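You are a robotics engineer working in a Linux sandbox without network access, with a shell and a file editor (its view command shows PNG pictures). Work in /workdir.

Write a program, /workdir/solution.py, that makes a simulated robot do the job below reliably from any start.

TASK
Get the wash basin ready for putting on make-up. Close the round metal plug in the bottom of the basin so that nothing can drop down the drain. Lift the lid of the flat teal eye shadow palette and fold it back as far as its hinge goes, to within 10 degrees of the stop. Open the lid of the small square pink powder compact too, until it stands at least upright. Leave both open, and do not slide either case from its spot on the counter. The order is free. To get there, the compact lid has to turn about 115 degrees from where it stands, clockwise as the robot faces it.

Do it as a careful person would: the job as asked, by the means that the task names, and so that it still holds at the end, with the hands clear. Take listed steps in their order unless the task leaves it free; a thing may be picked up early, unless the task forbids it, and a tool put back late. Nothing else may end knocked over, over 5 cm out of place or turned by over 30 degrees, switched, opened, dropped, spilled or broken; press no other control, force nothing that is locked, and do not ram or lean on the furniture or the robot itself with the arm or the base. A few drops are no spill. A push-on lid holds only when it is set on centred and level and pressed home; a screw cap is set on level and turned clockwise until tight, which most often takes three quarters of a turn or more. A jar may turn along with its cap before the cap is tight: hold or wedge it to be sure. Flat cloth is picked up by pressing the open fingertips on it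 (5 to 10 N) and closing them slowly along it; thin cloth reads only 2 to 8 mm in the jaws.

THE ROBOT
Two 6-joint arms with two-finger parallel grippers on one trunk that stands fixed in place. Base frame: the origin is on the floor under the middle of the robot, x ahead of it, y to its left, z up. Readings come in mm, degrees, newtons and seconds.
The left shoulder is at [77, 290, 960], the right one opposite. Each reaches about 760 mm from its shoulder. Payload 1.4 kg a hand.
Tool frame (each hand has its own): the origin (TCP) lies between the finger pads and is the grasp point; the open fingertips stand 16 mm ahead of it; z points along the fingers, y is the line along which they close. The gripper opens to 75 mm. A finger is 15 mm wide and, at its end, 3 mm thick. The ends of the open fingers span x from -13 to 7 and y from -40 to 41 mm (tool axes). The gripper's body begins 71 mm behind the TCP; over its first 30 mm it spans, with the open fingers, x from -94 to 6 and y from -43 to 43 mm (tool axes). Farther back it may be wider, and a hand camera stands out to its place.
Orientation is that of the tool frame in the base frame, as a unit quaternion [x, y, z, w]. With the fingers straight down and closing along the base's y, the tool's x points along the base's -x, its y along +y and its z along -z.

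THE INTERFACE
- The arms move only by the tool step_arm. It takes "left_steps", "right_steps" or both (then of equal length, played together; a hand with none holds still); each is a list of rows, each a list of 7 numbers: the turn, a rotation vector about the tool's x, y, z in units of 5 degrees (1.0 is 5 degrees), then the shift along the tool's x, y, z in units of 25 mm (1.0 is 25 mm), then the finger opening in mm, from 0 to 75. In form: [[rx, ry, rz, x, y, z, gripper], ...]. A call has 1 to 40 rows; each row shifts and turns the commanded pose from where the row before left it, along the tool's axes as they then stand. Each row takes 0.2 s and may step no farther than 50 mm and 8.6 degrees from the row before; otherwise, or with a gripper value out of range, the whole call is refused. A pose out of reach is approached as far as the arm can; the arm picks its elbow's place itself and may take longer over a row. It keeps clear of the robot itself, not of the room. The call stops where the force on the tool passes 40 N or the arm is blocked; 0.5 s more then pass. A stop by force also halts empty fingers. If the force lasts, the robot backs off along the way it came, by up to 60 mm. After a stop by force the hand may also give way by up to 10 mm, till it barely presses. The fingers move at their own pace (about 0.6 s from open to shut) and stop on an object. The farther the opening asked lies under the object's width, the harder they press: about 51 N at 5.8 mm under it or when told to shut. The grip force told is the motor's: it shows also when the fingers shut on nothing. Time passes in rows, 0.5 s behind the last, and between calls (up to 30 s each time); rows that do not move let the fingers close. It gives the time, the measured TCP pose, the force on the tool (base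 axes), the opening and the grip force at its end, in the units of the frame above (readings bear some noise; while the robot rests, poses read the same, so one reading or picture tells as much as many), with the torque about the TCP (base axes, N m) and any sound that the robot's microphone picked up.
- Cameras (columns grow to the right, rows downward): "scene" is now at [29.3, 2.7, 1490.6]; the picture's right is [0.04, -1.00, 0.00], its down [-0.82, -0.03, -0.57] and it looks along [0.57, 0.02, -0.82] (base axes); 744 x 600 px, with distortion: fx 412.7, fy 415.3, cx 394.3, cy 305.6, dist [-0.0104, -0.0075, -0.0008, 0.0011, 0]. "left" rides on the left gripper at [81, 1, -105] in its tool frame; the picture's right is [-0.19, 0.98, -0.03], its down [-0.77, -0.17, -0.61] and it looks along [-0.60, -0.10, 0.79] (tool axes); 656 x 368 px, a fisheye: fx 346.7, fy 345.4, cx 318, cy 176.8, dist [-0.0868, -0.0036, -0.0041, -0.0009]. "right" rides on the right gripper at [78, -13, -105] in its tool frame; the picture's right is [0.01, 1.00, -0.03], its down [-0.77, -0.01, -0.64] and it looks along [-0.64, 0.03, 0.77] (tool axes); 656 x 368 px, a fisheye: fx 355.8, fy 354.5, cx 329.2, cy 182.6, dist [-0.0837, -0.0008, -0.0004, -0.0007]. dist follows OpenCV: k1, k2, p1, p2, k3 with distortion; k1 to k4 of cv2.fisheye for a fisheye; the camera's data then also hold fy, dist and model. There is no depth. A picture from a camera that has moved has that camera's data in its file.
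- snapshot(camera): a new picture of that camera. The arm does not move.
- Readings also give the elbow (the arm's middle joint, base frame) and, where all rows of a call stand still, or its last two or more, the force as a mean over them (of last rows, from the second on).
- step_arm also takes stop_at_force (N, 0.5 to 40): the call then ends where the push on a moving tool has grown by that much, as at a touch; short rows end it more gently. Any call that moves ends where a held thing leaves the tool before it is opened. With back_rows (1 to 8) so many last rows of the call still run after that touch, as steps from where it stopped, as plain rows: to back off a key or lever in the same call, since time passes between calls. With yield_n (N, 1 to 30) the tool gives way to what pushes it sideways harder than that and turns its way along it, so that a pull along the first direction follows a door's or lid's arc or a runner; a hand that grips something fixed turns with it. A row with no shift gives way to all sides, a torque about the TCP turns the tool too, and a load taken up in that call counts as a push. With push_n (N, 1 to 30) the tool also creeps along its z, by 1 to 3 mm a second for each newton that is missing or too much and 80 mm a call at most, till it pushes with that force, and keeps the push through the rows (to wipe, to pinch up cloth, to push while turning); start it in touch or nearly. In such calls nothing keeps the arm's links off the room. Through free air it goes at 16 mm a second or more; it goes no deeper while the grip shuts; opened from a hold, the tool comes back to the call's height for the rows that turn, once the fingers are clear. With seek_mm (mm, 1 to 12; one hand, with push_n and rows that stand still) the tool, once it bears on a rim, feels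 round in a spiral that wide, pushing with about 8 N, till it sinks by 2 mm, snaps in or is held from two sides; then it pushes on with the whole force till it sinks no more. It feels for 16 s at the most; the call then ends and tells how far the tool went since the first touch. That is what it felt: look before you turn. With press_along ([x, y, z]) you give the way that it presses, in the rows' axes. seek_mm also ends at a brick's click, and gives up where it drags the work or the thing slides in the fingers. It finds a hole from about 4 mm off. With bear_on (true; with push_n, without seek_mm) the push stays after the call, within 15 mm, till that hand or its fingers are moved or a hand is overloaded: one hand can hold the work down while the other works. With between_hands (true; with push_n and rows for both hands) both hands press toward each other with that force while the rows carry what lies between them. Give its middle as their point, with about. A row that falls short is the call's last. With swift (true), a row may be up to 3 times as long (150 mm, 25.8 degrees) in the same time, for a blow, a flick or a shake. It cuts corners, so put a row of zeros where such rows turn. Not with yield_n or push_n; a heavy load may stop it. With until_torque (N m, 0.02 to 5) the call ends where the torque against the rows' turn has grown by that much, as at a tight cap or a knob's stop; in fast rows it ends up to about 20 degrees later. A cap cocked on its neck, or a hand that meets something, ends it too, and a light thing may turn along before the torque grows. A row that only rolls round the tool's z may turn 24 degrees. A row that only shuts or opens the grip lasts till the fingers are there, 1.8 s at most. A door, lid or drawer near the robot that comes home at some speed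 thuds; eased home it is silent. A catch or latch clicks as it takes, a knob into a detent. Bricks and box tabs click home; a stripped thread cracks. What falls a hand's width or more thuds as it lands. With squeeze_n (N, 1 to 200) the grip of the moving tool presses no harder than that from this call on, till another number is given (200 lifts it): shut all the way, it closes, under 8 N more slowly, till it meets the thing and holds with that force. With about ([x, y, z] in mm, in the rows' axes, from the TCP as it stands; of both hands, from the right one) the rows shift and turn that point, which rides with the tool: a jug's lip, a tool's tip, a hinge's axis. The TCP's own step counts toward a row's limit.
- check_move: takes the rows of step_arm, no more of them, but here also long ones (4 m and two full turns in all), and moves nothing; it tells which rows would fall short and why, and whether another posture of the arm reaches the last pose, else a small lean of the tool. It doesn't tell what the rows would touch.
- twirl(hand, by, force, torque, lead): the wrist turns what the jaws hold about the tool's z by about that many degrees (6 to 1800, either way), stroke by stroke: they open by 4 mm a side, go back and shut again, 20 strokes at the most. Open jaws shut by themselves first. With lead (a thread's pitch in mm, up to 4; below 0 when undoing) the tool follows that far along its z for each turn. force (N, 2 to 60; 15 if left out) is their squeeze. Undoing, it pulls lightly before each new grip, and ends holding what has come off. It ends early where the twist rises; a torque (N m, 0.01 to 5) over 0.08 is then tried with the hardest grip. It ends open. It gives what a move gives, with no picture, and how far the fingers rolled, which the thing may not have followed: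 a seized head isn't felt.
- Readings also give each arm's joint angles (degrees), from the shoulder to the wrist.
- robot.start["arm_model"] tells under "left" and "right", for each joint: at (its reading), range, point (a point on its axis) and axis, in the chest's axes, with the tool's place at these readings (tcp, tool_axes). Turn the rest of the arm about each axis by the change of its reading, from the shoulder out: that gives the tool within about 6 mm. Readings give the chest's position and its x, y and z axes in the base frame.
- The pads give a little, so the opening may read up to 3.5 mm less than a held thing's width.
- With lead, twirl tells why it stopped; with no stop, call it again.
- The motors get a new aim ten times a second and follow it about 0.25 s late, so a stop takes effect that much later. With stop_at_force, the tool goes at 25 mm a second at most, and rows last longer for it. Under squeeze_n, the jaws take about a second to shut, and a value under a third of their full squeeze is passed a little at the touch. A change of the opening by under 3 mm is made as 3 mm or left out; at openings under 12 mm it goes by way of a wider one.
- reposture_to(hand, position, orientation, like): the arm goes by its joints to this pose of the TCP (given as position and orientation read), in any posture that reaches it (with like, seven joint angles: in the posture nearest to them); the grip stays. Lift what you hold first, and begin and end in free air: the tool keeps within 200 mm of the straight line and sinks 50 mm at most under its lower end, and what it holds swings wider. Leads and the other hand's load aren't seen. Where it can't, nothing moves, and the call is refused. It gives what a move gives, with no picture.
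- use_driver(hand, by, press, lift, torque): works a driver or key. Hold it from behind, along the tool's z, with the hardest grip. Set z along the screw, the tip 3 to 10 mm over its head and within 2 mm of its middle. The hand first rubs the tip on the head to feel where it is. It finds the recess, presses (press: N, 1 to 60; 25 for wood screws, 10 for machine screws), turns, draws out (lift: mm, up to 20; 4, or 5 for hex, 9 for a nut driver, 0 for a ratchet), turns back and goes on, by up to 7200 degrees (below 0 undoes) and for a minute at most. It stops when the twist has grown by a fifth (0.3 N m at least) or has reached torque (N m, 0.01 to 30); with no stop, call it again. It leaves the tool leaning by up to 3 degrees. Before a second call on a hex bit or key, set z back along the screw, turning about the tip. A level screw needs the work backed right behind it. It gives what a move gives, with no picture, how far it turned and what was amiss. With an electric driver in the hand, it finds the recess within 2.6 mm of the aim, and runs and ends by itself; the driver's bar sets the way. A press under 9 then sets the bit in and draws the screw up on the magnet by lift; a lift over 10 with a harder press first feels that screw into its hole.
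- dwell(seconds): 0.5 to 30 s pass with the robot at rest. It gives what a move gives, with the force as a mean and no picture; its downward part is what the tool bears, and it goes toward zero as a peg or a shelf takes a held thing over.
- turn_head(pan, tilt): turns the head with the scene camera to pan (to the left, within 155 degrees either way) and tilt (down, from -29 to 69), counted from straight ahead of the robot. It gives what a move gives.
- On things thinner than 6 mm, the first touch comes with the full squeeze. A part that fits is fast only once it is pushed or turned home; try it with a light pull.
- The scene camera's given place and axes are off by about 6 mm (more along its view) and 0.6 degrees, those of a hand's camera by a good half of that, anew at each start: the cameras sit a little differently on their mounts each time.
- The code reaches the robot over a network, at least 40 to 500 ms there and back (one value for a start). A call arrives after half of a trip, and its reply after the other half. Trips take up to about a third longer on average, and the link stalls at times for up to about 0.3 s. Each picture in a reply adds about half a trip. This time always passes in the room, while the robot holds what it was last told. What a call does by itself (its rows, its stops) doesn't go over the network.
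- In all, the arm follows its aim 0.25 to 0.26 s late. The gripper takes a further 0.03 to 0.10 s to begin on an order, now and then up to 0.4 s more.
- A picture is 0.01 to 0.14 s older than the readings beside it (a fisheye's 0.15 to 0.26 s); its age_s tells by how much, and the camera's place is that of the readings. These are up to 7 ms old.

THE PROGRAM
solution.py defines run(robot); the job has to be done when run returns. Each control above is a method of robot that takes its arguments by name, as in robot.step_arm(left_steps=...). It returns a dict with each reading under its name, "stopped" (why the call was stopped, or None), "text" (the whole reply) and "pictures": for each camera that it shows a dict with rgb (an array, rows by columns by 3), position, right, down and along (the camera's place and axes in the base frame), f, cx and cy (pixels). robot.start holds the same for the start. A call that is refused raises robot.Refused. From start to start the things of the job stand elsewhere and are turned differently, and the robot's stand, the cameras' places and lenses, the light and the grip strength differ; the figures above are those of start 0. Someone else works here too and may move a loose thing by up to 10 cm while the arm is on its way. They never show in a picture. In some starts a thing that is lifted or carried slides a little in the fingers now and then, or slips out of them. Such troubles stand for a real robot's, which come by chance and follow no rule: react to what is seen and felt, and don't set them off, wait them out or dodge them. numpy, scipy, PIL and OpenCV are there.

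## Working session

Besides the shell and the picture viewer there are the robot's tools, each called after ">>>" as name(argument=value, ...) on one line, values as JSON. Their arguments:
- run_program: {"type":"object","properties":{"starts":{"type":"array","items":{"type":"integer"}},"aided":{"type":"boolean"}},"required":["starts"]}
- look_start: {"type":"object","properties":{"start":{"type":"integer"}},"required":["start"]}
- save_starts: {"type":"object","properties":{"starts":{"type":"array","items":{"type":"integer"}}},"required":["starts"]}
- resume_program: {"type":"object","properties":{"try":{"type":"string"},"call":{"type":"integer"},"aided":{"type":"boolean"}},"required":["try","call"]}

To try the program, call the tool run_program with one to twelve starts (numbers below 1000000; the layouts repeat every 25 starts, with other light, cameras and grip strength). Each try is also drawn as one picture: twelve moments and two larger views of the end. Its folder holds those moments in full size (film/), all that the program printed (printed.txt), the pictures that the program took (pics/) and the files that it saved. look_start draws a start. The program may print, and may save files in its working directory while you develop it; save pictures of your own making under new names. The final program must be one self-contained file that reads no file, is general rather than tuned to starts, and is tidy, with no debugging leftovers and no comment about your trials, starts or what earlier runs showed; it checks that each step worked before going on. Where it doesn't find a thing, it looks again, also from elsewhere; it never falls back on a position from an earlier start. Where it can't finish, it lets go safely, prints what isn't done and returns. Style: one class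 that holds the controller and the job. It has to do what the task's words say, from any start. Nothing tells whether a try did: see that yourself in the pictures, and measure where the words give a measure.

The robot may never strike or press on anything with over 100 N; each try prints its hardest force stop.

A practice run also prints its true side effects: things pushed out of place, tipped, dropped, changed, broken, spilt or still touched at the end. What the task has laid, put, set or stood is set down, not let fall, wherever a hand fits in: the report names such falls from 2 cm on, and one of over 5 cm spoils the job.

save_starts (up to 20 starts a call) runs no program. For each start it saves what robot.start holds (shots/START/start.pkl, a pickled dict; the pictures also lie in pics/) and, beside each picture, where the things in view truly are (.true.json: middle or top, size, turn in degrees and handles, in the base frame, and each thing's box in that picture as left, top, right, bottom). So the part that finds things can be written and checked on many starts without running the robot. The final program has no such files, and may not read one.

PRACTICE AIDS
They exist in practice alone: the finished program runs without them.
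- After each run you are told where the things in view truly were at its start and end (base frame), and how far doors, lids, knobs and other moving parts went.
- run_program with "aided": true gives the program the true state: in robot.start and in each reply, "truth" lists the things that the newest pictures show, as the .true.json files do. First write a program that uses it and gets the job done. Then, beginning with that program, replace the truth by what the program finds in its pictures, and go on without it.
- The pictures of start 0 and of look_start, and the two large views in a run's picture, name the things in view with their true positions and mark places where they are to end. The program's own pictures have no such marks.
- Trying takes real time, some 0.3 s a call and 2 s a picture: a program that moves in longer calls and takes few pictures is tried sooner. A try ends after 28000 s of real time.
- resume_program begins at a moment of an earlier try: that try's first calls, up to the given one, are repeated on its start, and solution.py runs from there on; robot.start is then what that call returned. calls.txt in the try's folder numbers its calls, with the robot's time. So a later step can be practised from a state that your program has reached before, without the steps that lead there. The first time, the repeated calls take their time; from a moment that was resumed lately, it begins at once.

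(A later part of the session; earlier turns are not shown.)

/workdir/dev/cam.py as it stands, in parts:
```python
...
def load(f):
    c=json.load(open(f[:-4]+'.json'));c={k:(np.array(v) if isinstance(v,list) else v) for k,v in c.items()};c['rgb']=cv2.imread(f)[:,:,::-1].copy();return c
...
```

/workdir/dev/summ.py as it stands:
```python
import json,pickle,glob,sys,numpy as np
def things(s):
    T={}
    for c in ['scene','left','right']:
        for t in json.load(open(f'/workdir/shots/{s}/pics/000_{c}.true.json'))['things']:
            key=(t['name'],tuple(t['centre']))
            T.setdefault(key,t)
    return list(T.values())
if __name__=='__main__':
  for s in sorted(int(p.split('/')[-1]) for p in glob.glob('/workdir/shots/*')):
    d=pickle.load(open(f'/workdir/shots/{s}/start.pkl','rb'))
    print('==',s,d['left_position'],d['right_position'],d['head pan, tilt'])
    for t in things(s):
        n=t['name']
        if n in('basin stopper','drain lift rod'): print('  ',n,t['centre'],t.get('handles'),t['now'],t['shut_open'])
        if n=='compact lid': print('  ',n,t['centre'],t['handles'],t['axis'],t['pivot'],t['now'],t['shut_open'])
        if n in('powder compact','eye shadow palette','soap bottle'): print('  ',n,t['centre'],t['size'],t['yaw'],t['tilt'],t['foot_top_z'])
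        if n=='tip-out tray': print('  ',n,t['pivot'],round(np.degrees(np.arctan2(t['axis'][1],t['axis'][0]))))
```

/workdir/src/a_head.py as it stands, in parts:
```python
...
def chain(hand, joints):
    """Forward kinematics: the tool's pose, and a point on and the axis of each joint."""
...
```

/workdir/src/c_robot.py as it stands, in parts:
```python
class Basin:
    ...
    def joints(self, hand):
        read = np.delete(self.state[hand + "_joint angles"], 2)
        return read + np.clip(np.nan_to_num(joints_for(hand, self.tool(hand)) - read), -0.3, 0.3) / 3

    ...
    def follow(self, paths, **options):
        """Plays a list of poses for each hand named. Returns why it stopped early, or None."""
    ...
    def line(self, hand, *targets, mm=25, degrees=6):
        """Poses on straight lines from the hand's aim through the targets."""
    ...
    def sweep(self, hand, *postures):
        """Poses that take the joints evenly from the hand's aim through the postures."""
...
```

```bash
cd /workdir; cat dev/fits.py dev/vw.py dev/lays.py dev/q.py dev/lg2.py dev/last
```

```text
# fits.py RUN [n ...] : overlays of the tracked fits
exec(open('/workdir/dev/vw.py').read())
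d=dirs(sys.argv[1])[-1];V=[v for v in views(d) if (str(v.n) in sys.argv[2:] if sys.argv[2:] else hasattr(v,'guess'))];ims=[]
for v in V:
    im=bgr(v)
    if hasattr(v,'guess'): dots(im,outline(v,SimpleNamespace(**getattr(v,'fit',v.guess)))[1][::2],(0,0,255) if hasattr(v,'fit') else (0,255,255))
    ims.append(cv2.resize(im,(520,292),interpolation=cv2.INTER_AREA) if v.fisheye else crop(im,np.array(im.shape[1::-1])/2-[0,60],520,292,.9)[0])
sheet(ims,min(3,len(ims)),[v.tag for v in V])
import glob,pickle,sys
exec(''.join(open(f).read() for f in sorted(glob.glob('/workdir/src/[a-z]_*.py'))))
np.set_printoptions(precision=1,suppress=True,linewidth=200)
def dirs(pat): return sorted(glob.glob('/workdir/runs/'+pat+('' if '_' in pat else '_*')),key=lambda d:(d.split('_start')[0],int(d.split('start')[-1])))
def views(d):
    out=[SimpleNamespace(**v) for v in pickle.load(open(d+'/views.pkl','rb'))]
    for v in out: v.rgb=v.rgb.astype(np.float32);v.tag=d.split('start')[-1]+':'+str(v.n)
    return out
def pix(v,P): return project(v,apply(inverse(v.camera),P))
def bgr(v): return np.ascontiguousarray(v.rgb[...,::-1].astype(np.uint8))
def crop(im,c,w,h,s=1):
    M=np.array([[s,0,w/2-s*c[0]],[0,s,h/2-s*c[1]]],float);return cv2.warpAffine(im,M,(w,h),flags=cv2.INTER_CUBIC),M
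def dots(im,uv,col=(0,0,255),M=None,r=1):
    for p in np.reshape(uv,(-1,2)):
        if M is not None: p=M@np.r_[p,1]
        if np.abs(p).max()<5000: cv2.circle(im,(int(round(p[0])),int(round(p[1]))),r,col,-1)
def sheet(ims,cols,tags=None,out='/workdir/dev/t.png'):
    ims=[i.copy() for i in ims]
    for i,t in zip(ims,tags or []): cv2.putText(i,str(t),(3,14),0,.5,(0,0,255),1)
    while len(ims)%cols: ims.append(ims[0]*0)
    cv2.imwrite(out,np.vstack([np.hstack(ims[i:i+cols]) for i in range(0,len(ims),cols)]))
def true_case(v,kind):
    t=v.truth[kind[0]+'lid'];c=np.array(t['centre'],float);a=unit(np.array(t['axis'])*[1,1,0])
    s=v.truth.get('powder compact' if kind=='compact' else 'eye shadow palette',{}).get('size')
    k=s[0]/CASE_SIZE[kind][0] if s else 1
    return SimpleNamespace(kind=kind,scale=k,lid=0,frame=pose(c-15.4*k*Z,axes(Z,a)))
def show_fit(v,c,w=390,h=300,s=1.5):
    P=outline(v,c)[1];im,M=crop(bgr(v),(P.min(0)+P.max(0))/2,w,h,s);dots(im,P[::2],M=M,r=1);return im
exec(open('/workdir/dev/vw.py').read())
sys.path.insert(0,'/workdir/dev');import geo
np.set_printoptions(precision=1)
def layout(s):
    o,u,v,T=geo.world(s);b=Basin.__new__(Basin);b.room=pose(o+97*Z,np.column_stack([u,v,Z]));tr={}
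    for t in T:
        n=t['name']
        if n=='compact lid': n='plid' if np.linalg.norm(np.subtract(t['handles'][0],t['pivot']))>65 else 'clid'
        tr[n]=t
    if dirs('044_start%d'%s): tr.update(views(dirs('044_start%d'%s)[0])[-1].truth)
    cs=[true_case(SimpleNamespace(truth=tr),k) for k in('palette','compact')]
    b.bottle_front=max(20,apply(inverse(b.room),cs[1].frame[:3,3])[0]+55)
    return b,cs
exec(open('dev/lays.py').read())
for s in range(25):
    b,cs=layout(s);c=cs[0];W,D=np.array(CASE_SIZE[c.kind])*c.scale;h='left';rad=(c.frame[:3,3]-shoulder(h))[:2];L=inverse(b.room)@c.frame
    o=f'{s:2d} r{np.linalg.norm(rad):.0f} d{np.degrees(np.angle((c.frame[0,1]+1j*c.frame[1,1])/(rad[0]+1j*rad[1]))):4.0f} uv {L[0,3]:4.0f} {L[1,3]:.0f} n{np.degrees(np.arctan2(L[1,1],L[0,1])):4.0f} '
    A=[];B=[];C=[]
    def ok(h,T):
        q=joints_for(h,T);sl=b.slack(q)
        if sl>4:
            cl=b.clearance(h,q)
            if cl>10: return round(sl),round(cl)
    for yaw,roll in sorted(product(range(-25,26,5),(-10,-7,-4,0,4,7,10)),key=lambda x:abs(x[0])+.5*abs(x[1])):
      for lean,side,al in product(range(-50,51,5),(1,-1),(-56,-35,-20,20,35,56)):
        P=np.array([al,0,10]);r=ok(h,c.frame@turn(Z,yaw)@turn(X,roll,P)@astride(P,lean,side))
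        if r:A.append((min(r[0],20)+min(r[1],25)-.05*abs(al),lean,side,al,'y',yaw,'r',roll,*r))
      if A: break
    for yaw,roll in sorted(product(range(-20,21,5),range(-25,26,5)),key=lambda x:abs(x[0])+.5*abs(x[1])):
      for lean,side in product(range(-50,31,5),(1,-1)):
        P=np.array([0,D/2+3,13]);r=ok(h,c.frame@turn(Z,yaw)@turn(Y,roll,P)@astride(P,lean,side,across=-X))
        if r:B.append((min(r[0],20)+min(r[1],25)-.3*max(lean,0),lean,side,'y',yaw,'r',roll,*r))
      if B: break
    for ang in (115,120,125,130,110,135,100,90,80,70,60,50,40):
      for hh,lean,side,al in product(HANDS,range(-80,81,10),(1,-1),(-W/2+12,0,W/2-12)):
        r=ok(hh,c.frame@lid_swing(c,ang)@pose([al,D/2-12,15],spin(0,-np.pi/2))@astride(ORIGIN,lean,side))
        if r:C.append((min(r[0],20)+min(r[1],25)-.1*abs(lean)-.05*abs(al),ang,hh[0],lean,round(al),*r))
      if C: break
    print(o,'%-27s T %-23s X %s'%tuple(' '.join(map(str,max(x)[1:])) if x else '-' for x in(A,B,C)))
exec(open('/workdir/dev/vw.py').read())
d=dirs(sys.argv[1])[-1];L=pickle.load(open(d+'/log.pkl','rb'))
for e in L['log']:
    if int(sys.argv[2])<=e['n']<=int(sys.argv[3]): print(e['n'],e['h'][0],e['tool'][:3,3],'q',e['q'].round(),'lag',e['lag'],e['g'],(e['stop'] or '')[:30])
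#!/bin/sh
# last [sed picture selector]
cd /workdir; D=$(ls -d runs/* | tail -1); grep -v '^ *$' $D/printed.txt | cut -c1-210; echo $D $(tail -1 $D/calls.txt)
[ -n "$1" ] && python dev/tile.py dev/t.png 2 1 $(ls $D/pics/*.png | sed -n "$1")
exit 0
```

```bash
cd /workdir; cat runs/047*/printed.txt | head -60; python dev/fits.py 047
```

```text
[10.5 -8.4  0.   1. ]
8 l sup 0.88 k 0.965 lid 0 tip [-22.4   9.9  78.6] y [42.4 34.3 17.6] g 75.0 | true 509 572 815 -0.0
[21.   0.   7.6] [ 40.7  12.7 -90.5] -5.097156716049586
11 l sup 1.00 k 0.965 lid 0 tip [ 30.9 -12.7  53.6] y [-0.6 56.8  7.8] g 75.0 | true 509 572 815 -0.0
13 l sup 1.00 k 0.965 lid 0 tip [21.9 -1.6 51.8] y [-0.5 56.6  8.7] g 75.0 | true 509 572 815 -0.0
15 l sup 1.00 k 0.965 lid 0 tip [18.5 -1.5 33.1] y [ 0.1 56.7  8.1] g 75.0 | true 509 572 815 -0.0
17 l sup 0.99 k 0.965 lid 0 tip [20.7 -0.3 21.8] y [ 0.1 56.7  8. ] g 75.0 | true 509 572 815 -0.0
19 l sup 0.79 k 0.965 lid 0 tip [18.9  1.4 17.9] y [ 0.1 56.6  8.8] g 75.0 | true 509 572 815 -0.0
21 l sup 0.63 k 0.965 lid 0 tip [21.6  1.4 16.9] y [ 2.  56.8  7.4] g 75.0 | true 512 575 815 -0.0
Traceback (most recent call last):
  File "solution.py", line 830, in run
    try: job(b)
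         ~~~^^^
  File "solution.py", line 840, in job
    case=b.pinch(case,g);b.home=case
  File "solution.py", line 749, in pinch
    raise RuntimeError(f"the {hand} hand has missed the {case.kind}")
RuntimeError: the left hand has missed the palette

                                                                                                                                                                                                                                                                                                                                                                                                                                                                                                                                                                                                                                                                                                                                                                                                                                                                                                                                                                                                                                                                                                                                                                                                                                                                                                                                                                                                                                                                                                                                                                                                                                                                
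```

View /workdir/start0/pics/000_scene.png

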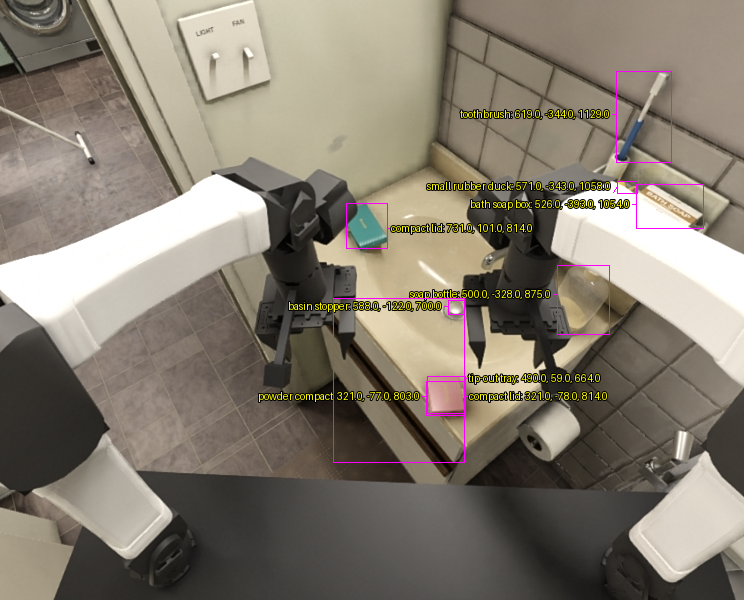

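View /workdir/dev/t.png

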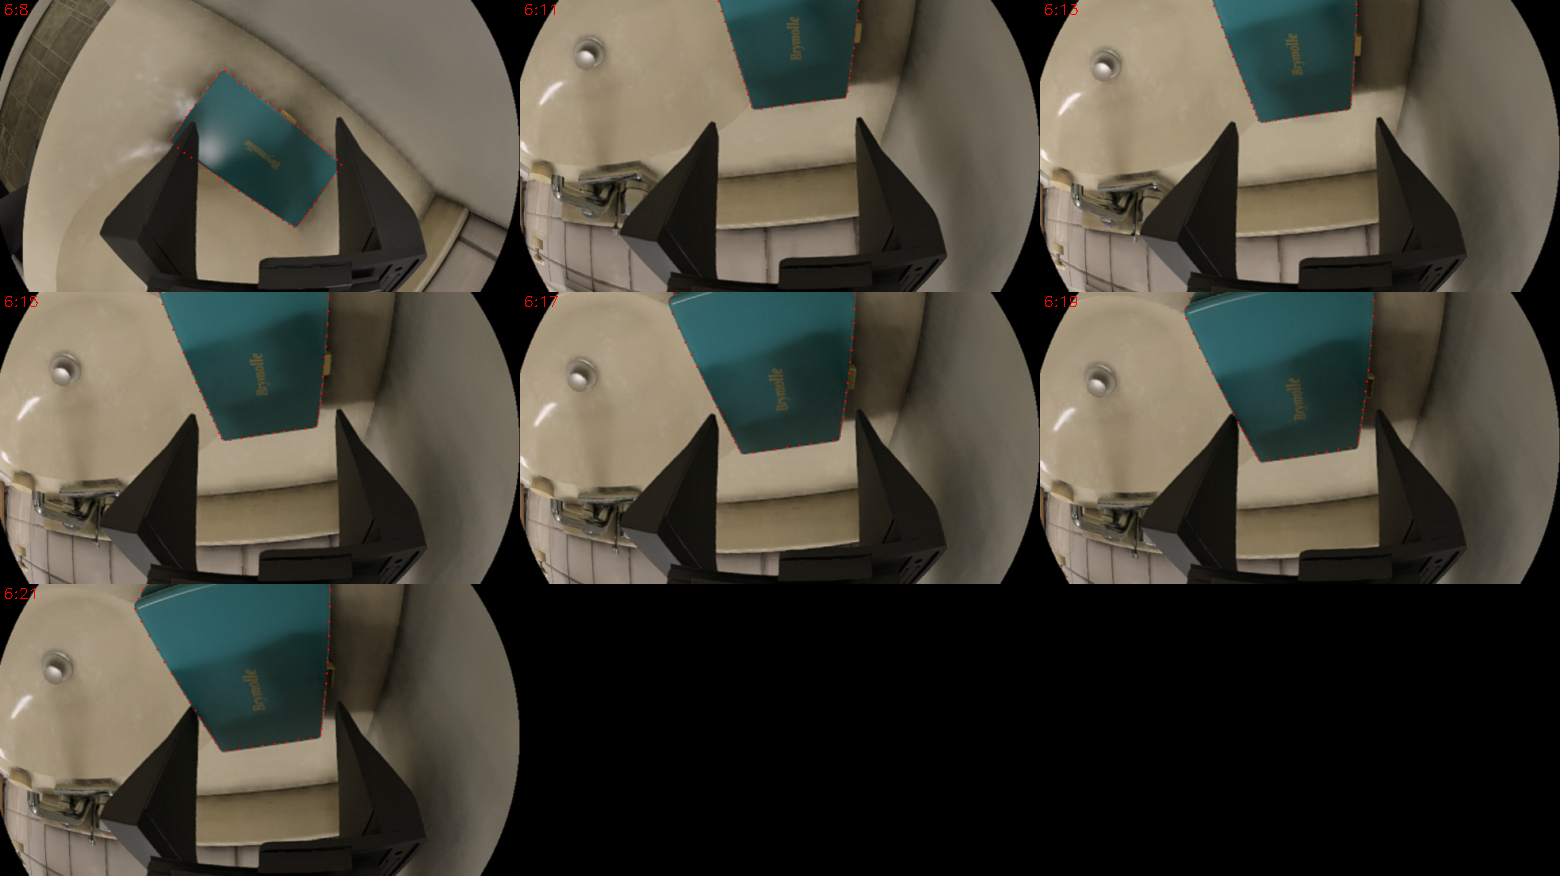

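```bash
cd /workdir; python dev/lg2.py 047 10 24; python dev/q.py; python dev/lay.py >/dev/null 2>&1; ls -la dev/lay.png
```

```text
12 l [523.2 607.3 872.8] q [-33.  56.  47.  54.  82. -40.] lag [-0.3  0.9 -0.6  0.7  0.2 -0.6] 75.0 
14 l [520.3 607.  853.3] q [-33.  58.  48.  52.  82. -41.] lag [-0.1  1.1 -0.6  0.1  0.3 -0.2] 75.0 
16 l [522.4 607.3 841.5] q [-33.  59.  49.  50.  82. -41.] lag [-0.1  0.9  0.2 -0.3 -0.2 -0.2] 75.0 
18 l [520.5 609.1 837.8] q [-33.  59.  49.  51.  83. -41.] lag [-0.2  1.  -1.1  0.3  0.2  0. ] 75.0 
20 l [524.3 613.5 836. ] q [-34.  60.  47.  51.  81. -41.] lag [-0.2  1.4 -0.2 -0.7  0.1 -0.1] 75.0 
22 l [529.7 614.5 837.2] q [-34.  61.  47.  50.  81. -41.] lag [-0.2  1.2  0.4 -0.   0.9 -0.1] 0.0 
 0 r700 d 134 uv  -82 251 n 168  50 -1 -56 y 0 r -7 10 23    T -50 1 y 0 r -15 19 22   X 115 r 70 -52 36 28
 1 r418 d -13 uv -188 251 n  38  -10 -1 20 y 0 r 0 29 33     T 30 -1 y 0 r 10 68 18    X 115 l -10 0 25 29
 2 r548 d 129 uv  -79 253 n 137  45 -1 20 y 0 r 0 58 33      T 5 1 y 0 r -15 12 15     X 115 l 60 0 30 47
 3 r578 d-166 uv  -70 273 n-169  45 -1 20 y -25 r -10 14 26  T -50 1 y 0 r 0 70 13     X 70 l 0 -54 7 11
 4 r571 d  58 uv -166 263 n  99  50 -1 -56 y 0 r 0 56 19     T 30 1 y 5 r -10 7 11     X 115 l 10 0 23 110
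 5 r699 d-179 uv  -58 265 n-145  -                           T -45 1 y 0 r 0 28 40     X 40 l 0 0 32 43
 6 r547 d  49 uv  -32 264 n  86  25 -1 35 y 0 r 4 24 11      T 30 1 y 15 r -10 9 10    X 115 l 0 0 24 56
 7 r596 d 108 uv -160 245 n 151  45 -1 20 y 0 r 0 52 34      T -15 1 y 0 r -15 22 23   X 115 l 50 0 31 68
 8 r626 d -59 uv  -82 245 n -26  -35 1 20 y 0 r 0 20 61      T 30 -1 y 0 r 20 10 51    X 115 l -50 0 75 33
 9 r675 d -47 uv -167 273 n  -4  -50 1 56 y 0 r 0 16 22      T -                       X 115 l -40 0 48 41
10 r649 d 114 uv -142 248 n 152  45 -1 -20 y 0 r 0 38 34     T -30 1 y 0 r -20 12 10   X 115 l 70 0 33 25
11 r550 d  27 uv  -27 277 n  68  25 -1 56 y 0 r 7 17 11      T 30 -1 y -20 r 25 21 11  X 115 l 0 0 46 81
12 r615 d -61 uv -140 249 n -24  -35 1 20 y 0 r 0 32 59      T 30 -1 y 0 r 20 22 50    X 115 l -50 0 78 30
13 r622 d  49 uv -150 263 n  90  50 -1 35 y 0 r 7 35 18      T 30 1 y 15 r -15 7 18    X 115 l 20 0 37 104
14 r686 d  78 uv  -73 274 n 116  45 -1 -35 y 0 r 0 32 29     T -                       X 115 l 50 0 33 67
15 r678 d  66 uv -160 272 n 104  50 -1 -56 y 0 r 0 49 28     T -                       X 115 l 40 0 30 96
16 r714 d  64 uv  -22 277 n  97  50 -1 -56 y 0 r 4 30 19     T -                       X 115 l 50 0 33 74
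17 r465 d 103 uv -117 265 n 150  45 -1 20 y 0 r 0 59 29      T 20 1 y 0 r 0 16 16      X 115 l 30 0 40 77
18 r717 d  11 uv   25 258 n  45  -                           T -                       X 120 l 0 -56 19 26
19 r613 d  54 uv -186 269 n 100  50 -1 -56 y 0 r 0 53 12     T 30 1 y 10 r -10 7 11    X 115 l 20 0 37 104
20 r596 d  90 uv -157 268 n 130  50 -1 -20 y 0 r 0 74 48     T 20 1 y 0 r -20 17 24    X 115 l 40 0 40 99
21 r536 d  -5 uv  -90 256 n  38  -5 -1 20 y 0 r 4 14 25      T 30 -1 y 0 r 10 44 14    X 115 l 0 0 39 45
22 r556 d  58 uv  -31 280 n 101  50 -1 -56 y 0 r 4 59 19     T 30 1 y 10 r -25 14 13   X 115 l 10 0 33 81
23 r578 d-161 uv  -82 242 n-158  -15 -1 -56 y 0 r -10 12 34  T -20 1 y 0 r 0 32 41     X 70 l -20 -58 13 26
24 r715 d  25 uv  -28 262 n  55  -                           T -                       X 115 l 50 0 27 25
-rw-r--r-- 1 agent agent 68870 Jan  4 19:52 dev/lay.png
```

```bash
cd /workdir; cat > dev/j3.py <<'E'
def job(b):
    h='left';q0=np.array([-10,35,60,40,85,-20.]);b.follow({h:b.sweep(h,q0)});out=[]
    for j in range(5):
        amp=2.2 if j<3 else 1.4
        for d in np.r_[np.linspace(0,amp,9),np.linspace(amp,-amp,19)[1:],np.linspace(-amp,amp,19)[1:],0]:
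            q=q0.copy();q[j]+=d;b.follow({h:[chain(h,q)[0]]*2});out.append((j,d,*(b.joints(h)-q0)))
    np.save('fr.npy',out)
E
src/mk j3
```

```text
(no output)
```

>>> run_program(starts=[6,8,2], aided=true)

```text
start 6: the program ran to its end; ended at 234 s after 231 calls; force stops 0; side effects: none; picture: runs/048_start6/film.png
truly, at the start (base frame, mm): basin stopper middle [532.0, 342.0, 703.0], slid to 14.0 (shut 0.0, open 14.0); compact lid middle [513.0, 607.0, 817.0], turned to -0.0 degrees (shut 0.0, open 115.0); compact lid middle [438.0, 104.0, 816.0], turned to -0.0 degrees (shut 0.0, open 115.0); powder compact middle [438.0, 104.0, 806.0], turned 75.0 degrees; tip-out tray middle [333.0, 392.0, 667.0], turned to -0.0 degrees (shut 0.0, open 40.0); soap pump middle [605.0, 150.0, 974.0], slid to -0.0 (shut 0.0, open 12.0); soap bottle middle [606.0, 143.0, 877.0], turned -113.0 degrees; eye shadow palette middle [513.0, 606.0, 807.0], turned 173.0 degrees; bathroom light switch middle [280.0, 686.0, 1205.0], turned to 50.0 degrees (shut 0.0, open 50.0); fan switch middle [332.0, 683.0, 1195.0], turned to -0.0 degrees (shut 0.0, open 50.0); bath soap box middle [691.0, 113.0, 1057.0], turned -93.0 degrees
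truly, at the end (base frame, mm): basin stopper middle [532.0, 342.0, 703.0], slid to 14.0 (shut 0.0, open 14.0); compact lid middle [513.0, 607.0, 817.0], turned to -0.0 degrees (shut 0.0, open 115.0); compact lid middle [438.0, 104.0, 816.0], turned to -0.0 degrees (shut 0.0, open 115.0); hot basin tap middle [687.0, 361.0, 849.0], turned to 0.0 degrees (shut 0.0, open 120.0); drain lift rod middle [701.0, 305.0, 871.0], slid to -0.0 (shut 0.0, open 20.0); cold basin tap middle [681.0, 251.0, 849.0], turned to 0.0 degrees (shut 0.0, open 120.0); small rubber duck middle [684.0, 180.0, 1060.0], turned -123.0 degrees; toothbrush middle [717.0, 215.0, 1132.0], turned -3.0 degrees; soap pump middle [605.0, 150.0, 974.0], slid to -0.0 (shut 0.0, open 12.0); powder compact middle [438.0, 104.0, 806.0], turned 75.0 degrees; soap bottle middle [606.0, 143.0, 877.0], turned -113.0 degrees; bath soap box middle [691.0, 113.0, 1057.0], turned -93.0 degrees; eye shadow palette middle [513.0, 606.0, 807.0], turned 173.0 degrees; fan switch middle [332.0, 683.0, 1195.0], turned to -0.0 degrees (shut 0.0, open 50.0); tip-out tray middle [333.0, 392.0, 667.0], turned to -0.0 degrees (shut 0.0, open 40.0)
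truly, parts that move: basin stopper slides from 0 (shut) to 14 (open) mm: 14 at the start, 14 to 14 on the way, 14 at the end; compact lid turns from 0 (shut) to 115 (open) degrees: -0 at the start, -0 to -0 on the way, -0 at the end; compact lid turns from 0 (shut) to 115 (open) degrees: -0 at the start, -0 to -0 on the way, -0 at the end; tip-out tray turns from 0 (shut) to 40 (open) degrees: -0 at the start, -0 to -0 on the way, -0 at the end; soap pump slides from 0 (shut) to 12 (open) mm: -0 at the start, -0 to -0 on the way, -0 at the end; bathroom light switch turns from 0 (shut) to 50 (open) degrees: 50 at the start, 50 to 50 on the way, 50 at the end; fan switch turns from 0 (shut) to 50 (open) degrees: -0 at the start, -0 to -0 on the way, -0 at the end; hot basin tap turns from 0 (shut) to 120 (open) degrees: 0 at the start, 0 to 0 on the way, 0 at the end

start 8: the program ran to its end; ended at 261 s after 231 calls; force stops 0; side effects: none; picture: runs/048_start8/film.png
truly, at the start (base frame, mm): basin stopper middle [593.0, -1.0, 706.0], slid to 14.0 (shut 0.0, open 14.0); compact lid middle [683.0, 240.0, 819.0], turned to -0.0 degrees (shut 0.0, open 115.0); compact lid middle [432.0, -170.0, 819.0], turned to -0.0 degrees (shut 0.0, open 115.0); powder compact middle [432.0, -170.0, 809.0], turned -41.0 degrees; soap pump middle [557.0, -199.0, 977.0], slid to -0.0 (shut 0.0, open 12.0); soap bottle middle [553.0, -205.0, 880.0], turned -156.0 degrees; tip-out tray middle [460.0, 156.0, 670.0], turned to -0.0 degrees (shut 0.0, open 40.0); bath soap box middle [589.0, -280.0, 1060.0], turned -129.0 degrees; small rubber duck middle [623.0, -221.0, 1063.0], turned -159.0 degrees; eye shadow palette middle [682.0, 240.0, 810.0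], turned 26.0 degrees; toothbrush middle [669.0, -212.0, 1135.0], turned -39.0 degrees
truly, at the end (base frame, mm): basin stopper middle [593.0, -1.0, 706.0], slid to 14.0 (shut 0.0, open 14.0); compact lid middle [683.0, 240.0, 819.0], turned to -0.0 degrees (shut 0.0, open 115.0); compact lid middle [432.0, -170.0, 819.0], turned to -0.0 degrees (shut 0.0, open 115.0); eye shadow palette middle [682.0, 240.0, 810.0], turned 26.0 degrees; powder compact middle [432.0, -170.0, 809.0], turned -41.0 degrees; soap pump middle [557.0, -199.0, 977.0], slid to -0.0 (shut 0.0, open 12.0); soap bottle middle [553.0, -205.0, 880.0], turned -156.0 degrees; bath soap box middle [589.0, -280.0, 1060.0], turned -129.0 degrees; small rubber duck middle [623.0, -221.0, 1063.0], turned -159.0 degrees; tip-out tray middle [460.0, 156.0, 670.0], turned to -0.0 degrees (shut 0.0, open 40.0); toothbrush middle [669.0, -212.0, 1135.0], turned -39.0 degrees
truly, parts that move: basin stopper slides from 0 (shut) to 14 (open) mm: 14 at the start, 14 to 14 on the way, 14 at the end; compact lid turns from 0 (shut) to 115 (open) degrees: -0 at the start, -0 to -0 on the way, -0 at the end; compact lid turns from 0 (shut) to 115 (open) degrees: -0 at the start, -0 to -0 on the way, -0 at the end; soap pump slides from 0 (shut) to 12 (open) mm: -0 at the start, -0 to -0 on the way, -0 at the end; tip-out tray turns from 0 (shut) to 40 (open) degrees: -0 at the start, -0 to -0 on the way, -0 at the end; fan switch turns from 0 (shut) to 50 (open) degrees: -0 at the start, -0 to -0 on the way, -0 at the end; bathroom light switch turns from 0 (shut) to 50 (open) degrees: 50 at the start, 50 to 50 on the way, 50 at the end

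start 2: the program ran to its end; ended at 245 s after 231 calls; force stops 0; side effects: none; picture: runs/048_start2/film.png
truly, at the start (base frame, mm): basin stopper middle [694.0, 194.0, 711.0], slid to 14.0 (shut 0.0, open 14.0); compact lid middle [591.0, 437.0, 824.0], turned to -0.0 degrees (shut 0.0, open 115.0); compact lid middle [527.0, -69.0, 824.0], turned to -0.0 degrees (shut 0.0, open 115.0); bathroom light switch middle [392.0, 496.0, 1213.0], turned to 50.0 degrees (shut 0.0, open 50.0); powder compact middle [527.0, -69.0, 814.0], turned 74.0 degrees; fan switch middle [444.0, 501.0, 1204.0], turned to -0.0 degrees (shut 0.0, open 50.0); tip-out tray middle [489.0, 213.0, 675.0], turned to -0.0 degrees (shut 0.0, open 40.0); eye shadow palette middle [591.0, 436.0, 815.0], turned -127.0 degrees
truly, at the end (base frame, mm): basin stopper middle [694.0, 194.0, 711.0], slid to 14.0 (shut 0.0, open 14.0); compact lid middle [591.0, 437.0, 824.0], turned to -0.0 degrees (shut 0.0, open 115.0); compact lid middle [527.0, -69.0, 824.0], turned to -0.0 degrees (shut 0.0, open 115.0); eye shadow palette middle [591.0, 436.0, 815.0], turned -127.0 degrees; fan switch middle [444.0, 501.0, 1204.0], turned to -0.0 degrees (shut 0.0, open 50.0); hot basin tap middle [844.0, 235.0, 857.0], turned to 0.0 degrees (shut 0.0, open 120.0); bathroom light switch middle [392.0, 496.0, 1213.0], turned to 50.0 degrees (shut 0.0, open 50.0); powder compact middle [527.0, -69.0, 814.0], turned 74.0 degrees; drain lift rod middle [866.0, 182.0, 880.0], slid to -0.0 (shut 0.0, open 20.0); cold basin tap middle [854.0, 126.0, 857.0], turned to 0.0 degrees (shut 0.0, open 120.0); tip-out tray middle [489.0, 213.0, 675.0], turned to -0.0 degrees (shut 0.0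, open 40.0); small rubber duck middle [868.0, 57.0, 1069.0], turned -114.0 degrees; toothbrush middle [896.0, 96.0, 1140.0], turned 6.0 degrees
truly, parts that move: basin stopper slides from 0 (shut) to 14 (open) mm: 14 at the start, 14 to 14 on the way, 14 at the end; compact lid turns from 0 (shut) to 115 (open) degrees: -0 at the start, -0 to -0 on the way, -0 at the end; compact lid turns from 0 (shut) to 115 (open) degrees: -0 at the start, -0 to -0 on the way, -0 at the end; bathroom light switch turns from 0 (shut) to 50 (open) degrees: 50 at the start, 50 to 50 on the way, 50 at the end; fan switch turns from 0 (shut) to 50 (open) degrees: -0 at the start, -0 to -0 on the way, -0 at the end; tip-out tray turns from 0 (shut) to 40 (open) degrees: -0 at the start, -0 to -0 on the way, -0 at the end; hot basin tap turns from 0 (shut) to 120 (open) degrees: 0 at the start, 0 to 0 on the way, 0 at the end; drain lift rod slides from 0 (shut) to 20 (open) mm: -0 at the start, -0 to -0 on the way, -0 at the end
```

```bash
cd /workdir; cat > /tmp/p.py <<'E'
import numpy as np,glob,cv2
ims=[]
for d in sorted(glob.glob('runs/048_*')):
    A=np.load(d+'/fr.npy');row=[]
    for j in range(5):
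        a=A[A[:,0]==j];im=np.full((240,260,3),255,np.uint8)
        for g in range(-2,3): cv2.line(im,(130+50*g,0),(130+50*g,240),(220,)*3);cv2.line(im,(0,120+50*g),(260,120+50*g),(220,)*3)
        P=np.c_[130+50*a[:,1],120-50*a[:,2+j]].astype(np.int32);cv2.polylines(im,[P],False,(255,0,0))
        for p in P: cv2.circle(im,tuple(map(int,p)),2,(0,0,255),-1)
        row.append(im)
    ims.append(np.hstack(row))
cv2.imwrite('dev/t.png',np.vstack(ims))
E
python /tmp/p.py
```

```text
(no output)
```

View /workdir/dev/t.png

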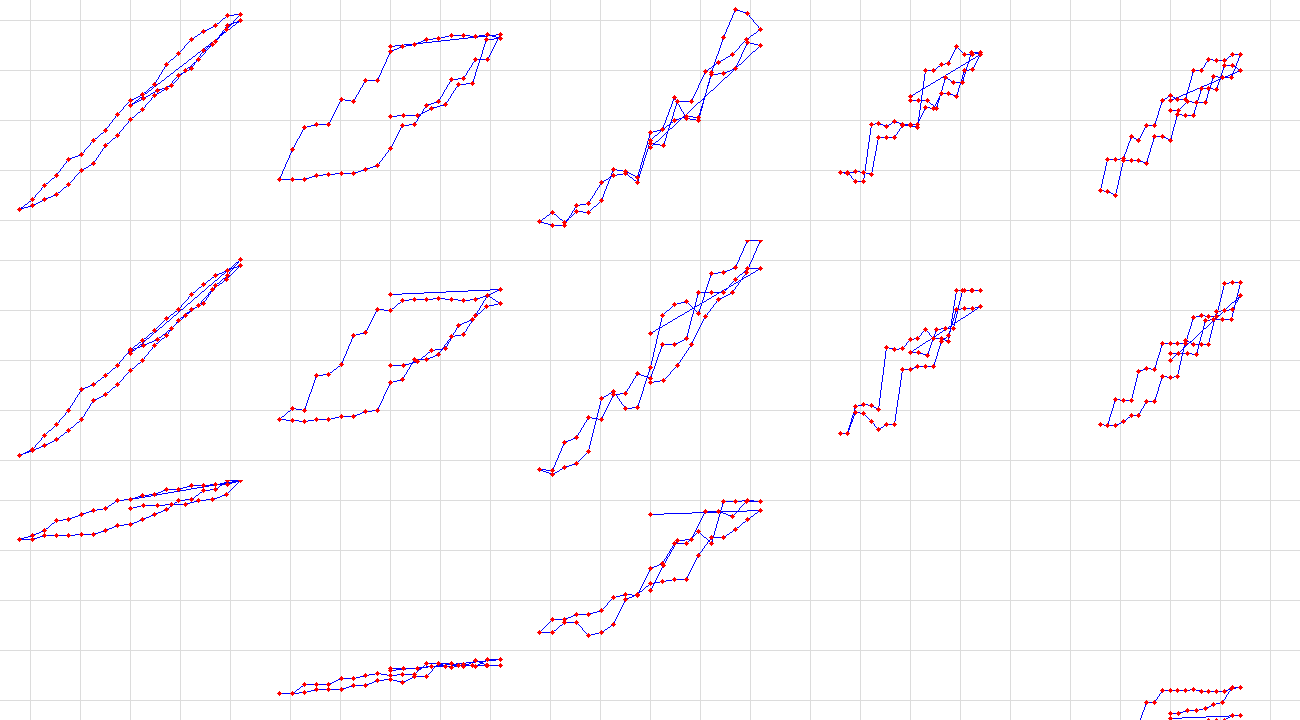

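```bash
cd /workdir; grep -v '^ *$' runs/048_start8/printed.txt | head -3; cat > /tmp/p.py <<'E'
exec(open('/workdir/dev/vw.py').read())
np.set_printoptions(precision=2)
A=np.load('runs/048_start6/fr.npy');L=pickle.load(open('runs/048_start6/log.pkl','rb'))['log'][1:]
for a,e in list(zip(A,L))[147:166]+list(zip(A,L))[193:206]: print(int(a[0]),'%.2f'%a[1],a[2:],e['aim'][:3,3],Rotation.from_matrix(e['aim'][:3,:3]).as_quat()*100)
E
python /tmp/p.py; sed -n 150,152p runs/048_start6/calls.txt
```

```text
3 1.24 [ 0.09  0.39 -0.18  1.39  0.17  0.01] [ 608.96  397.3  1012.02] [ 9.7  92.22  5.73 37.01]
3 1.09 [ 0.09  0.39 -0.18  1.39  0.17  0.01] [ 609.5   397.4  1012.39] [ 9.7  92.16  5.76 37.13]
3 0.93 [ 0.09  0.39 -0.18  1.39  0.17  0.01] [ 610.04  397.49 1012.77] [ 9.7  92.11  5.79 37.25]
3 0.78 [0.   0.28 0.62 0.36 0.11 0.03] [ 610.58  397.59 1013.14] [ 9.7  92.06  5.83 37.37]
3 0.62 [0.02 0.31 0.56 0.43 0.13 0.04] [ 611.12  397.68 1013.52] [ 9.7  92.01  5.86 37.49]
3 0.47 [0.09 0.32 0.56 0.42 0.13 0.11] [ 611.65  397.78 1013.9 ] [ 9.7  91.96  5.9  37.61]
3 0.31 [ 0.01  0.3  -0.19  0.61  0.1   0.  ] [ 612.19  397.87 1014.28] [ 9.71 91.91  5.93 37.73]
3 0.16 [ 0.11  0.29 -0.2   0.42  0.21  0.01] [ 612.73  397.97 1014.66] [ 9.71 91.86  5.97 37.85]
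3 0.00 [ 0.09  0.29 -0.18  0.41  0.2   0.  ] [ 613.26  398.06 1015.04] [ 9.71 91.8   6.   37.97]
3 -0.16 [ 0.02  0.31 -0.23  0.23  0.12  0.11] [ 613.79  398.15 1015.42] [ 9.71 91.75  6.04 38.09]
3 -0.31 [ 0.    0.29 -0.3   0.21  0.2   0.09] [ 614.33  398.25 1015.81] [ 9.71 91.7   6.07 38.21]
3 -0.47 [ 0.1   0.33 -0.35  0.25  0.22  0.07] [ 614.86  398.34 1016.2 ] [ 9.71 91.65  6.11 38.33]
3 -0.62 [-0.    0.17  0.4  -0.99  0.12  0.09] [ 615.39  398.43 1016.59] [ 9.71 91.59  6.14 38.45]
3 -0.78 [ 0.    0.21  0.32 -0.92  0.13  0.09] [ 615.92  398.53 1016.98] [ 9.71 91.54  6.18 38.57]
3 -0.93 [ 0.    0.29  0.31 -0.9   0.08  0.07] [ 616.44  398.62 1017.37] [ 9.71 91.49  6.21 38.69]
3 -1.09 [ 0.07  0.27  0.26 -0.93  0.09  0.11] [ 616.97  398.71 1017.76] [ 9.71 91.43  6.24 38.81]
3 -1.24 [ 0.01  0.29  0.19 -1.46  0.11  0.07] [ 617.5   398.81 1018.15] [ 9.71 91.38  6.28 38.93]
3 -1.40 [ 0.01  0.29  0.19 -1.46  0.11  0.07] [ 618.02  398.9  1018.55] [ 9.71 91.33  6.31 39.05]
3 -1.24 [ 0.01  0.29  0.19 -1.46  0.11  0.07] [ 617.5   398.81 1018.15] [ 9.71 91.38  6.28 38.93]
4 1.24 [ 0.11  0.3  -0.25  0.22  1.56  0.09] [ 612.6   401.63 1015.08] [ 9.3  91.88  6.98 37.73]
4 1.09 [ 0.1   0.31 -0.27  0.34  1.53  0.09] [ 612.68  401.18 1015.07] [ 9.35 91.87  6.85 37.76]
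4 0.93 [-0.01  0.28 -0.19  0.27  0.87  0.07] [ 612.77  400.73 1015.06] [ 9.4  91.86  6.73 37.79]
4 0.78 [-0.01  0.28 -0.19  0.27  0.87  0.07] [ 612.85  400.29 1015.06] [ 9.45 91.85  6.61 37.82]
4 0.62 [ 0.02  0.27 -0.19  0.26  0.9   0.09] [ 612.93  399.84 1015.05] [ 9.5  91.84  6.49 37.85]
4 0.47 [ 0.09  0.29 -0.21  0.29  0.85  0.07] [ 613.02  399.4  1015.05] [ 9.55 91.83  6.37 37.88]
4 0.31 [ 0.    0.26 -0.18  0.27  0.32  0.1 ] [ 613.1   398.95 1015.04] [ 9.6  91.82  6.25 37.91]
4 0.16 [ 0.    0.26 -0.18  0.27  0.32  0.1 ] [ 613.18  398.51 1015.04] [ 9.66 91.81  6.12 37.94]
4 0.00 [ 0.02  0.26 -0.18  0.27  0.32  0.08] [ 613.26  398.06 1015.04] [ 9.71 91.8   6.   37.97]
4 -0.16 [ 0.1   0.29 -0.22  0.27  0.33  0.09] [ 613.34  397.61 1015.04] [ 9.76 91.79  5.88 38.  ]
4 -0.31 [-0.01  0.22 -0.21  0.28 -0.19  0.08] [ 613.42  397.17 1015.04] [ 9.81 91.78  5.76 38.03]
4 -0.47 [ 0.01  0.28 -0.21  0.28 -0.18  0.1 ] [ 613.5   396.72 1015.04] [ 9.86 91.77  5.64 38.06]
4 -0.62 [ 0.08  0.3  -0.22  0.29 -0.22  0.08] [ 613.57  396.27 1015.04] [ 9.91 91.76  5.52 38.09]
150 152.2 s step_arm
151 153.2 s step_arm
152 154.2 s step_arm
```

```bash
cd /workdir; cat > dev/j3.py <<'E'
def job(b):
    h='left';q0=np.array([-10,35,60,40,85,-20.]);b.follow({h:b.sweep(h,q0)});out=[]
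    for kick in (0,1.5,4):
      for j in range(2,5):
        amp=1.4
        for d in np.r_[np.linspace(0,amp,5),np.linspace(amp,-amp,24)[1:],np.linspace(-amp,amp,19)[1:]]:
            q=q0.copy();q[j]+=d;b.follow({h:[chain(h,q+[0,0,0,0,0,kick])[0],chain(h,q)[0]]});out.append((kick,j,d,*(b.joints(h)-q0)))
    np.save('fr.npy',out)
E
src/mk j3
```

```text
(no output)
```

>>> run_program(starts=[6], aided=true)

```text
start 6: the program ran to its end; ended at 421 s after 415 calls; force stops 0; side effects: none; picture: runs/049_start6/film.png
truly, at the start (base frame, mm): basin stopper middle [532.0, 342.0, 703.0], slid to 14.0 (shut 0.0, open 14.0); compact lid middle [513.0, 607.0, 817.0], turned to -0.0 degrees (shut 0.0, open 115.0); compact lid middle [438.0, 104.0, 816.0], turned to -0.0 degrees (shut 0.0, open 115.0); powder compact middle [438.0, 104.0, 806.0], turned 75.0 degrees; tip-out tray middle [333.0, 392.0, 667.0], turned to -0.0 degrees (shut 0.0, open 40.0); soap pump middle [605.0, 150.0, 974.0], slid to -0.0 (shut 0.0, open 12.0); soap bottle middle [606.0, 143.0, 877.0], turned -113.0 degrees; eye shadow palette middle [513.0, 606.0, 807.0], turned 173.0 degrees; bathroom light switch middle [280.0, 686.0, 1205.0], turned to 50.0 degrees (shut 0.0, open 50.0); fan switch middle [332.0, 683.0, 1195.0], turned to -0.0 degrees (shut 0.0, open 50.0); bath soap box middle [691.0, 113.0, 1057.0], turned -93.0 degrees
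truly, at the end (base frame, mm): basin stopper middle [532.0, 342.0, 703.0], slid to 14.0 (shut 0.0, open 14.0); compact lid middle [513.0, 607.0, 817.0], turned to -0.0 degrees (shut 0.0, open 115.0); compact lid middle [438.0, 104.0, 816.0], turned to -0.0 degrees (shut 0.0, open 115.0); hot basin tap middle [687.0, 361.0, 849.0], turned to 0.0 degrees (shut 0.0, open 120.0); drain lift rod middle [701.0, 305.0, 871.0], slid to -0.0 (shut 0.0, open 20.0); cold basin tap middle [681.0, 251.0, 849.0], turned to 0.0 degrees (shut 0.0, open 120.0); small rubber duck middle [684.0, 180.0, 1060.0], turned -123.0 degrees; toothbrush middle [717.0, 215.0, 1132.0], turned -3.0 degrees; powder compact middle [438.0, 104.0, 806.0], turned 75.0 degrees; soap pump middle [605.0, 150.0, 974.0], slid to -0.0 (shut 0.0, open 12.0); eye shadow palette middle [513.0, 606.0, 807.0], turned 173.0 degrees; soap bottle middle [606.0, 143.0, 877.0], turned -113.0 degrees; bath soap box middle [691.0, 113.0, 1057.0], turned -93.0 degrees; fan switch middle [332.0, 683.0, 1195.0], turned to -0.0 degrees (shut 0.0, open 50.0); tip-out tray middle [333.0, 392.0, 667.0], turned to -0.0 degrees (shut 0.0, open 40.0)
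truly, parts that move: basin stopper slides from 0 (shut) to 14 (open) mm: 14 at the start, 14 to 14 on the way, 14 at the end; compact lid turns from 0 (shut) to 115 (open) degrees: -0 at the start, -0 to -0 on the way, -0 at the end; compact lid turns from 0 (shut) to 115 (open) degrees: -0 at the start, -0 to -0 on the way, -0 at the end; tip-out tray turns from 0 (shut) to 40 (open) degrees: -0 at the start, -0 to -0 on the way, -0 at the end; soap pump slides from 0 (shut) to 12 (open) mm: -0 at the start, -0 to -0 on the way, -0 at the end; bathroom light switch turns from 0 (shut) to 50 (open) degrees: 50 at the start, 50 to 50 on the way, 50 at the end; fan switch turns from 0 (shut) to 50 (open) degrees: -0 at the start, -0 to -0 on the way, -0 at the end; hot basin tap turns from 0 (shut) to 120 (open) degrees: 0 at the start, 0 to 0 on the way, 0 at the end
```

```bash
cd /workdir; cat > /tmp/p.py <<'E'
import numpy as np,glob,cv2
ims=[];B=np.load(sorted(glob.glob('runs/*/fr.npy'))[-1])
for k in np.unique(B[:,0]):
    A=B[B[:,0]==k][:,1:];row=[]
    for j in np.unique(A[:,0]).astype(int):
        a=A[A[:,0]==j];im=np.full((240,260,3),255,np.uint8)
        for g in range(-2,3): cv2.line(im,(130+70*g,0),(130+70*g,240),(220,)*3);cv2.line(im,(0,120+70*g),(260,120+70*g),(220,)*3)
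        P=np.c_[130+70*a[:,1],120-70*a[:,2+j]].astype(np.int32);cv2.polylines(im,[P],False,(255,0,0))
        for p in P: cv2.circle(im,tuple(map(int,p)),2,(0,0,255),-1)
        row.append(im)
    ims.append(np.hstack(row))
cv2.imwrite('dev/t.png',np.vstack(ims))
E
python /tmp/p.py
```

```text
(no output)
```

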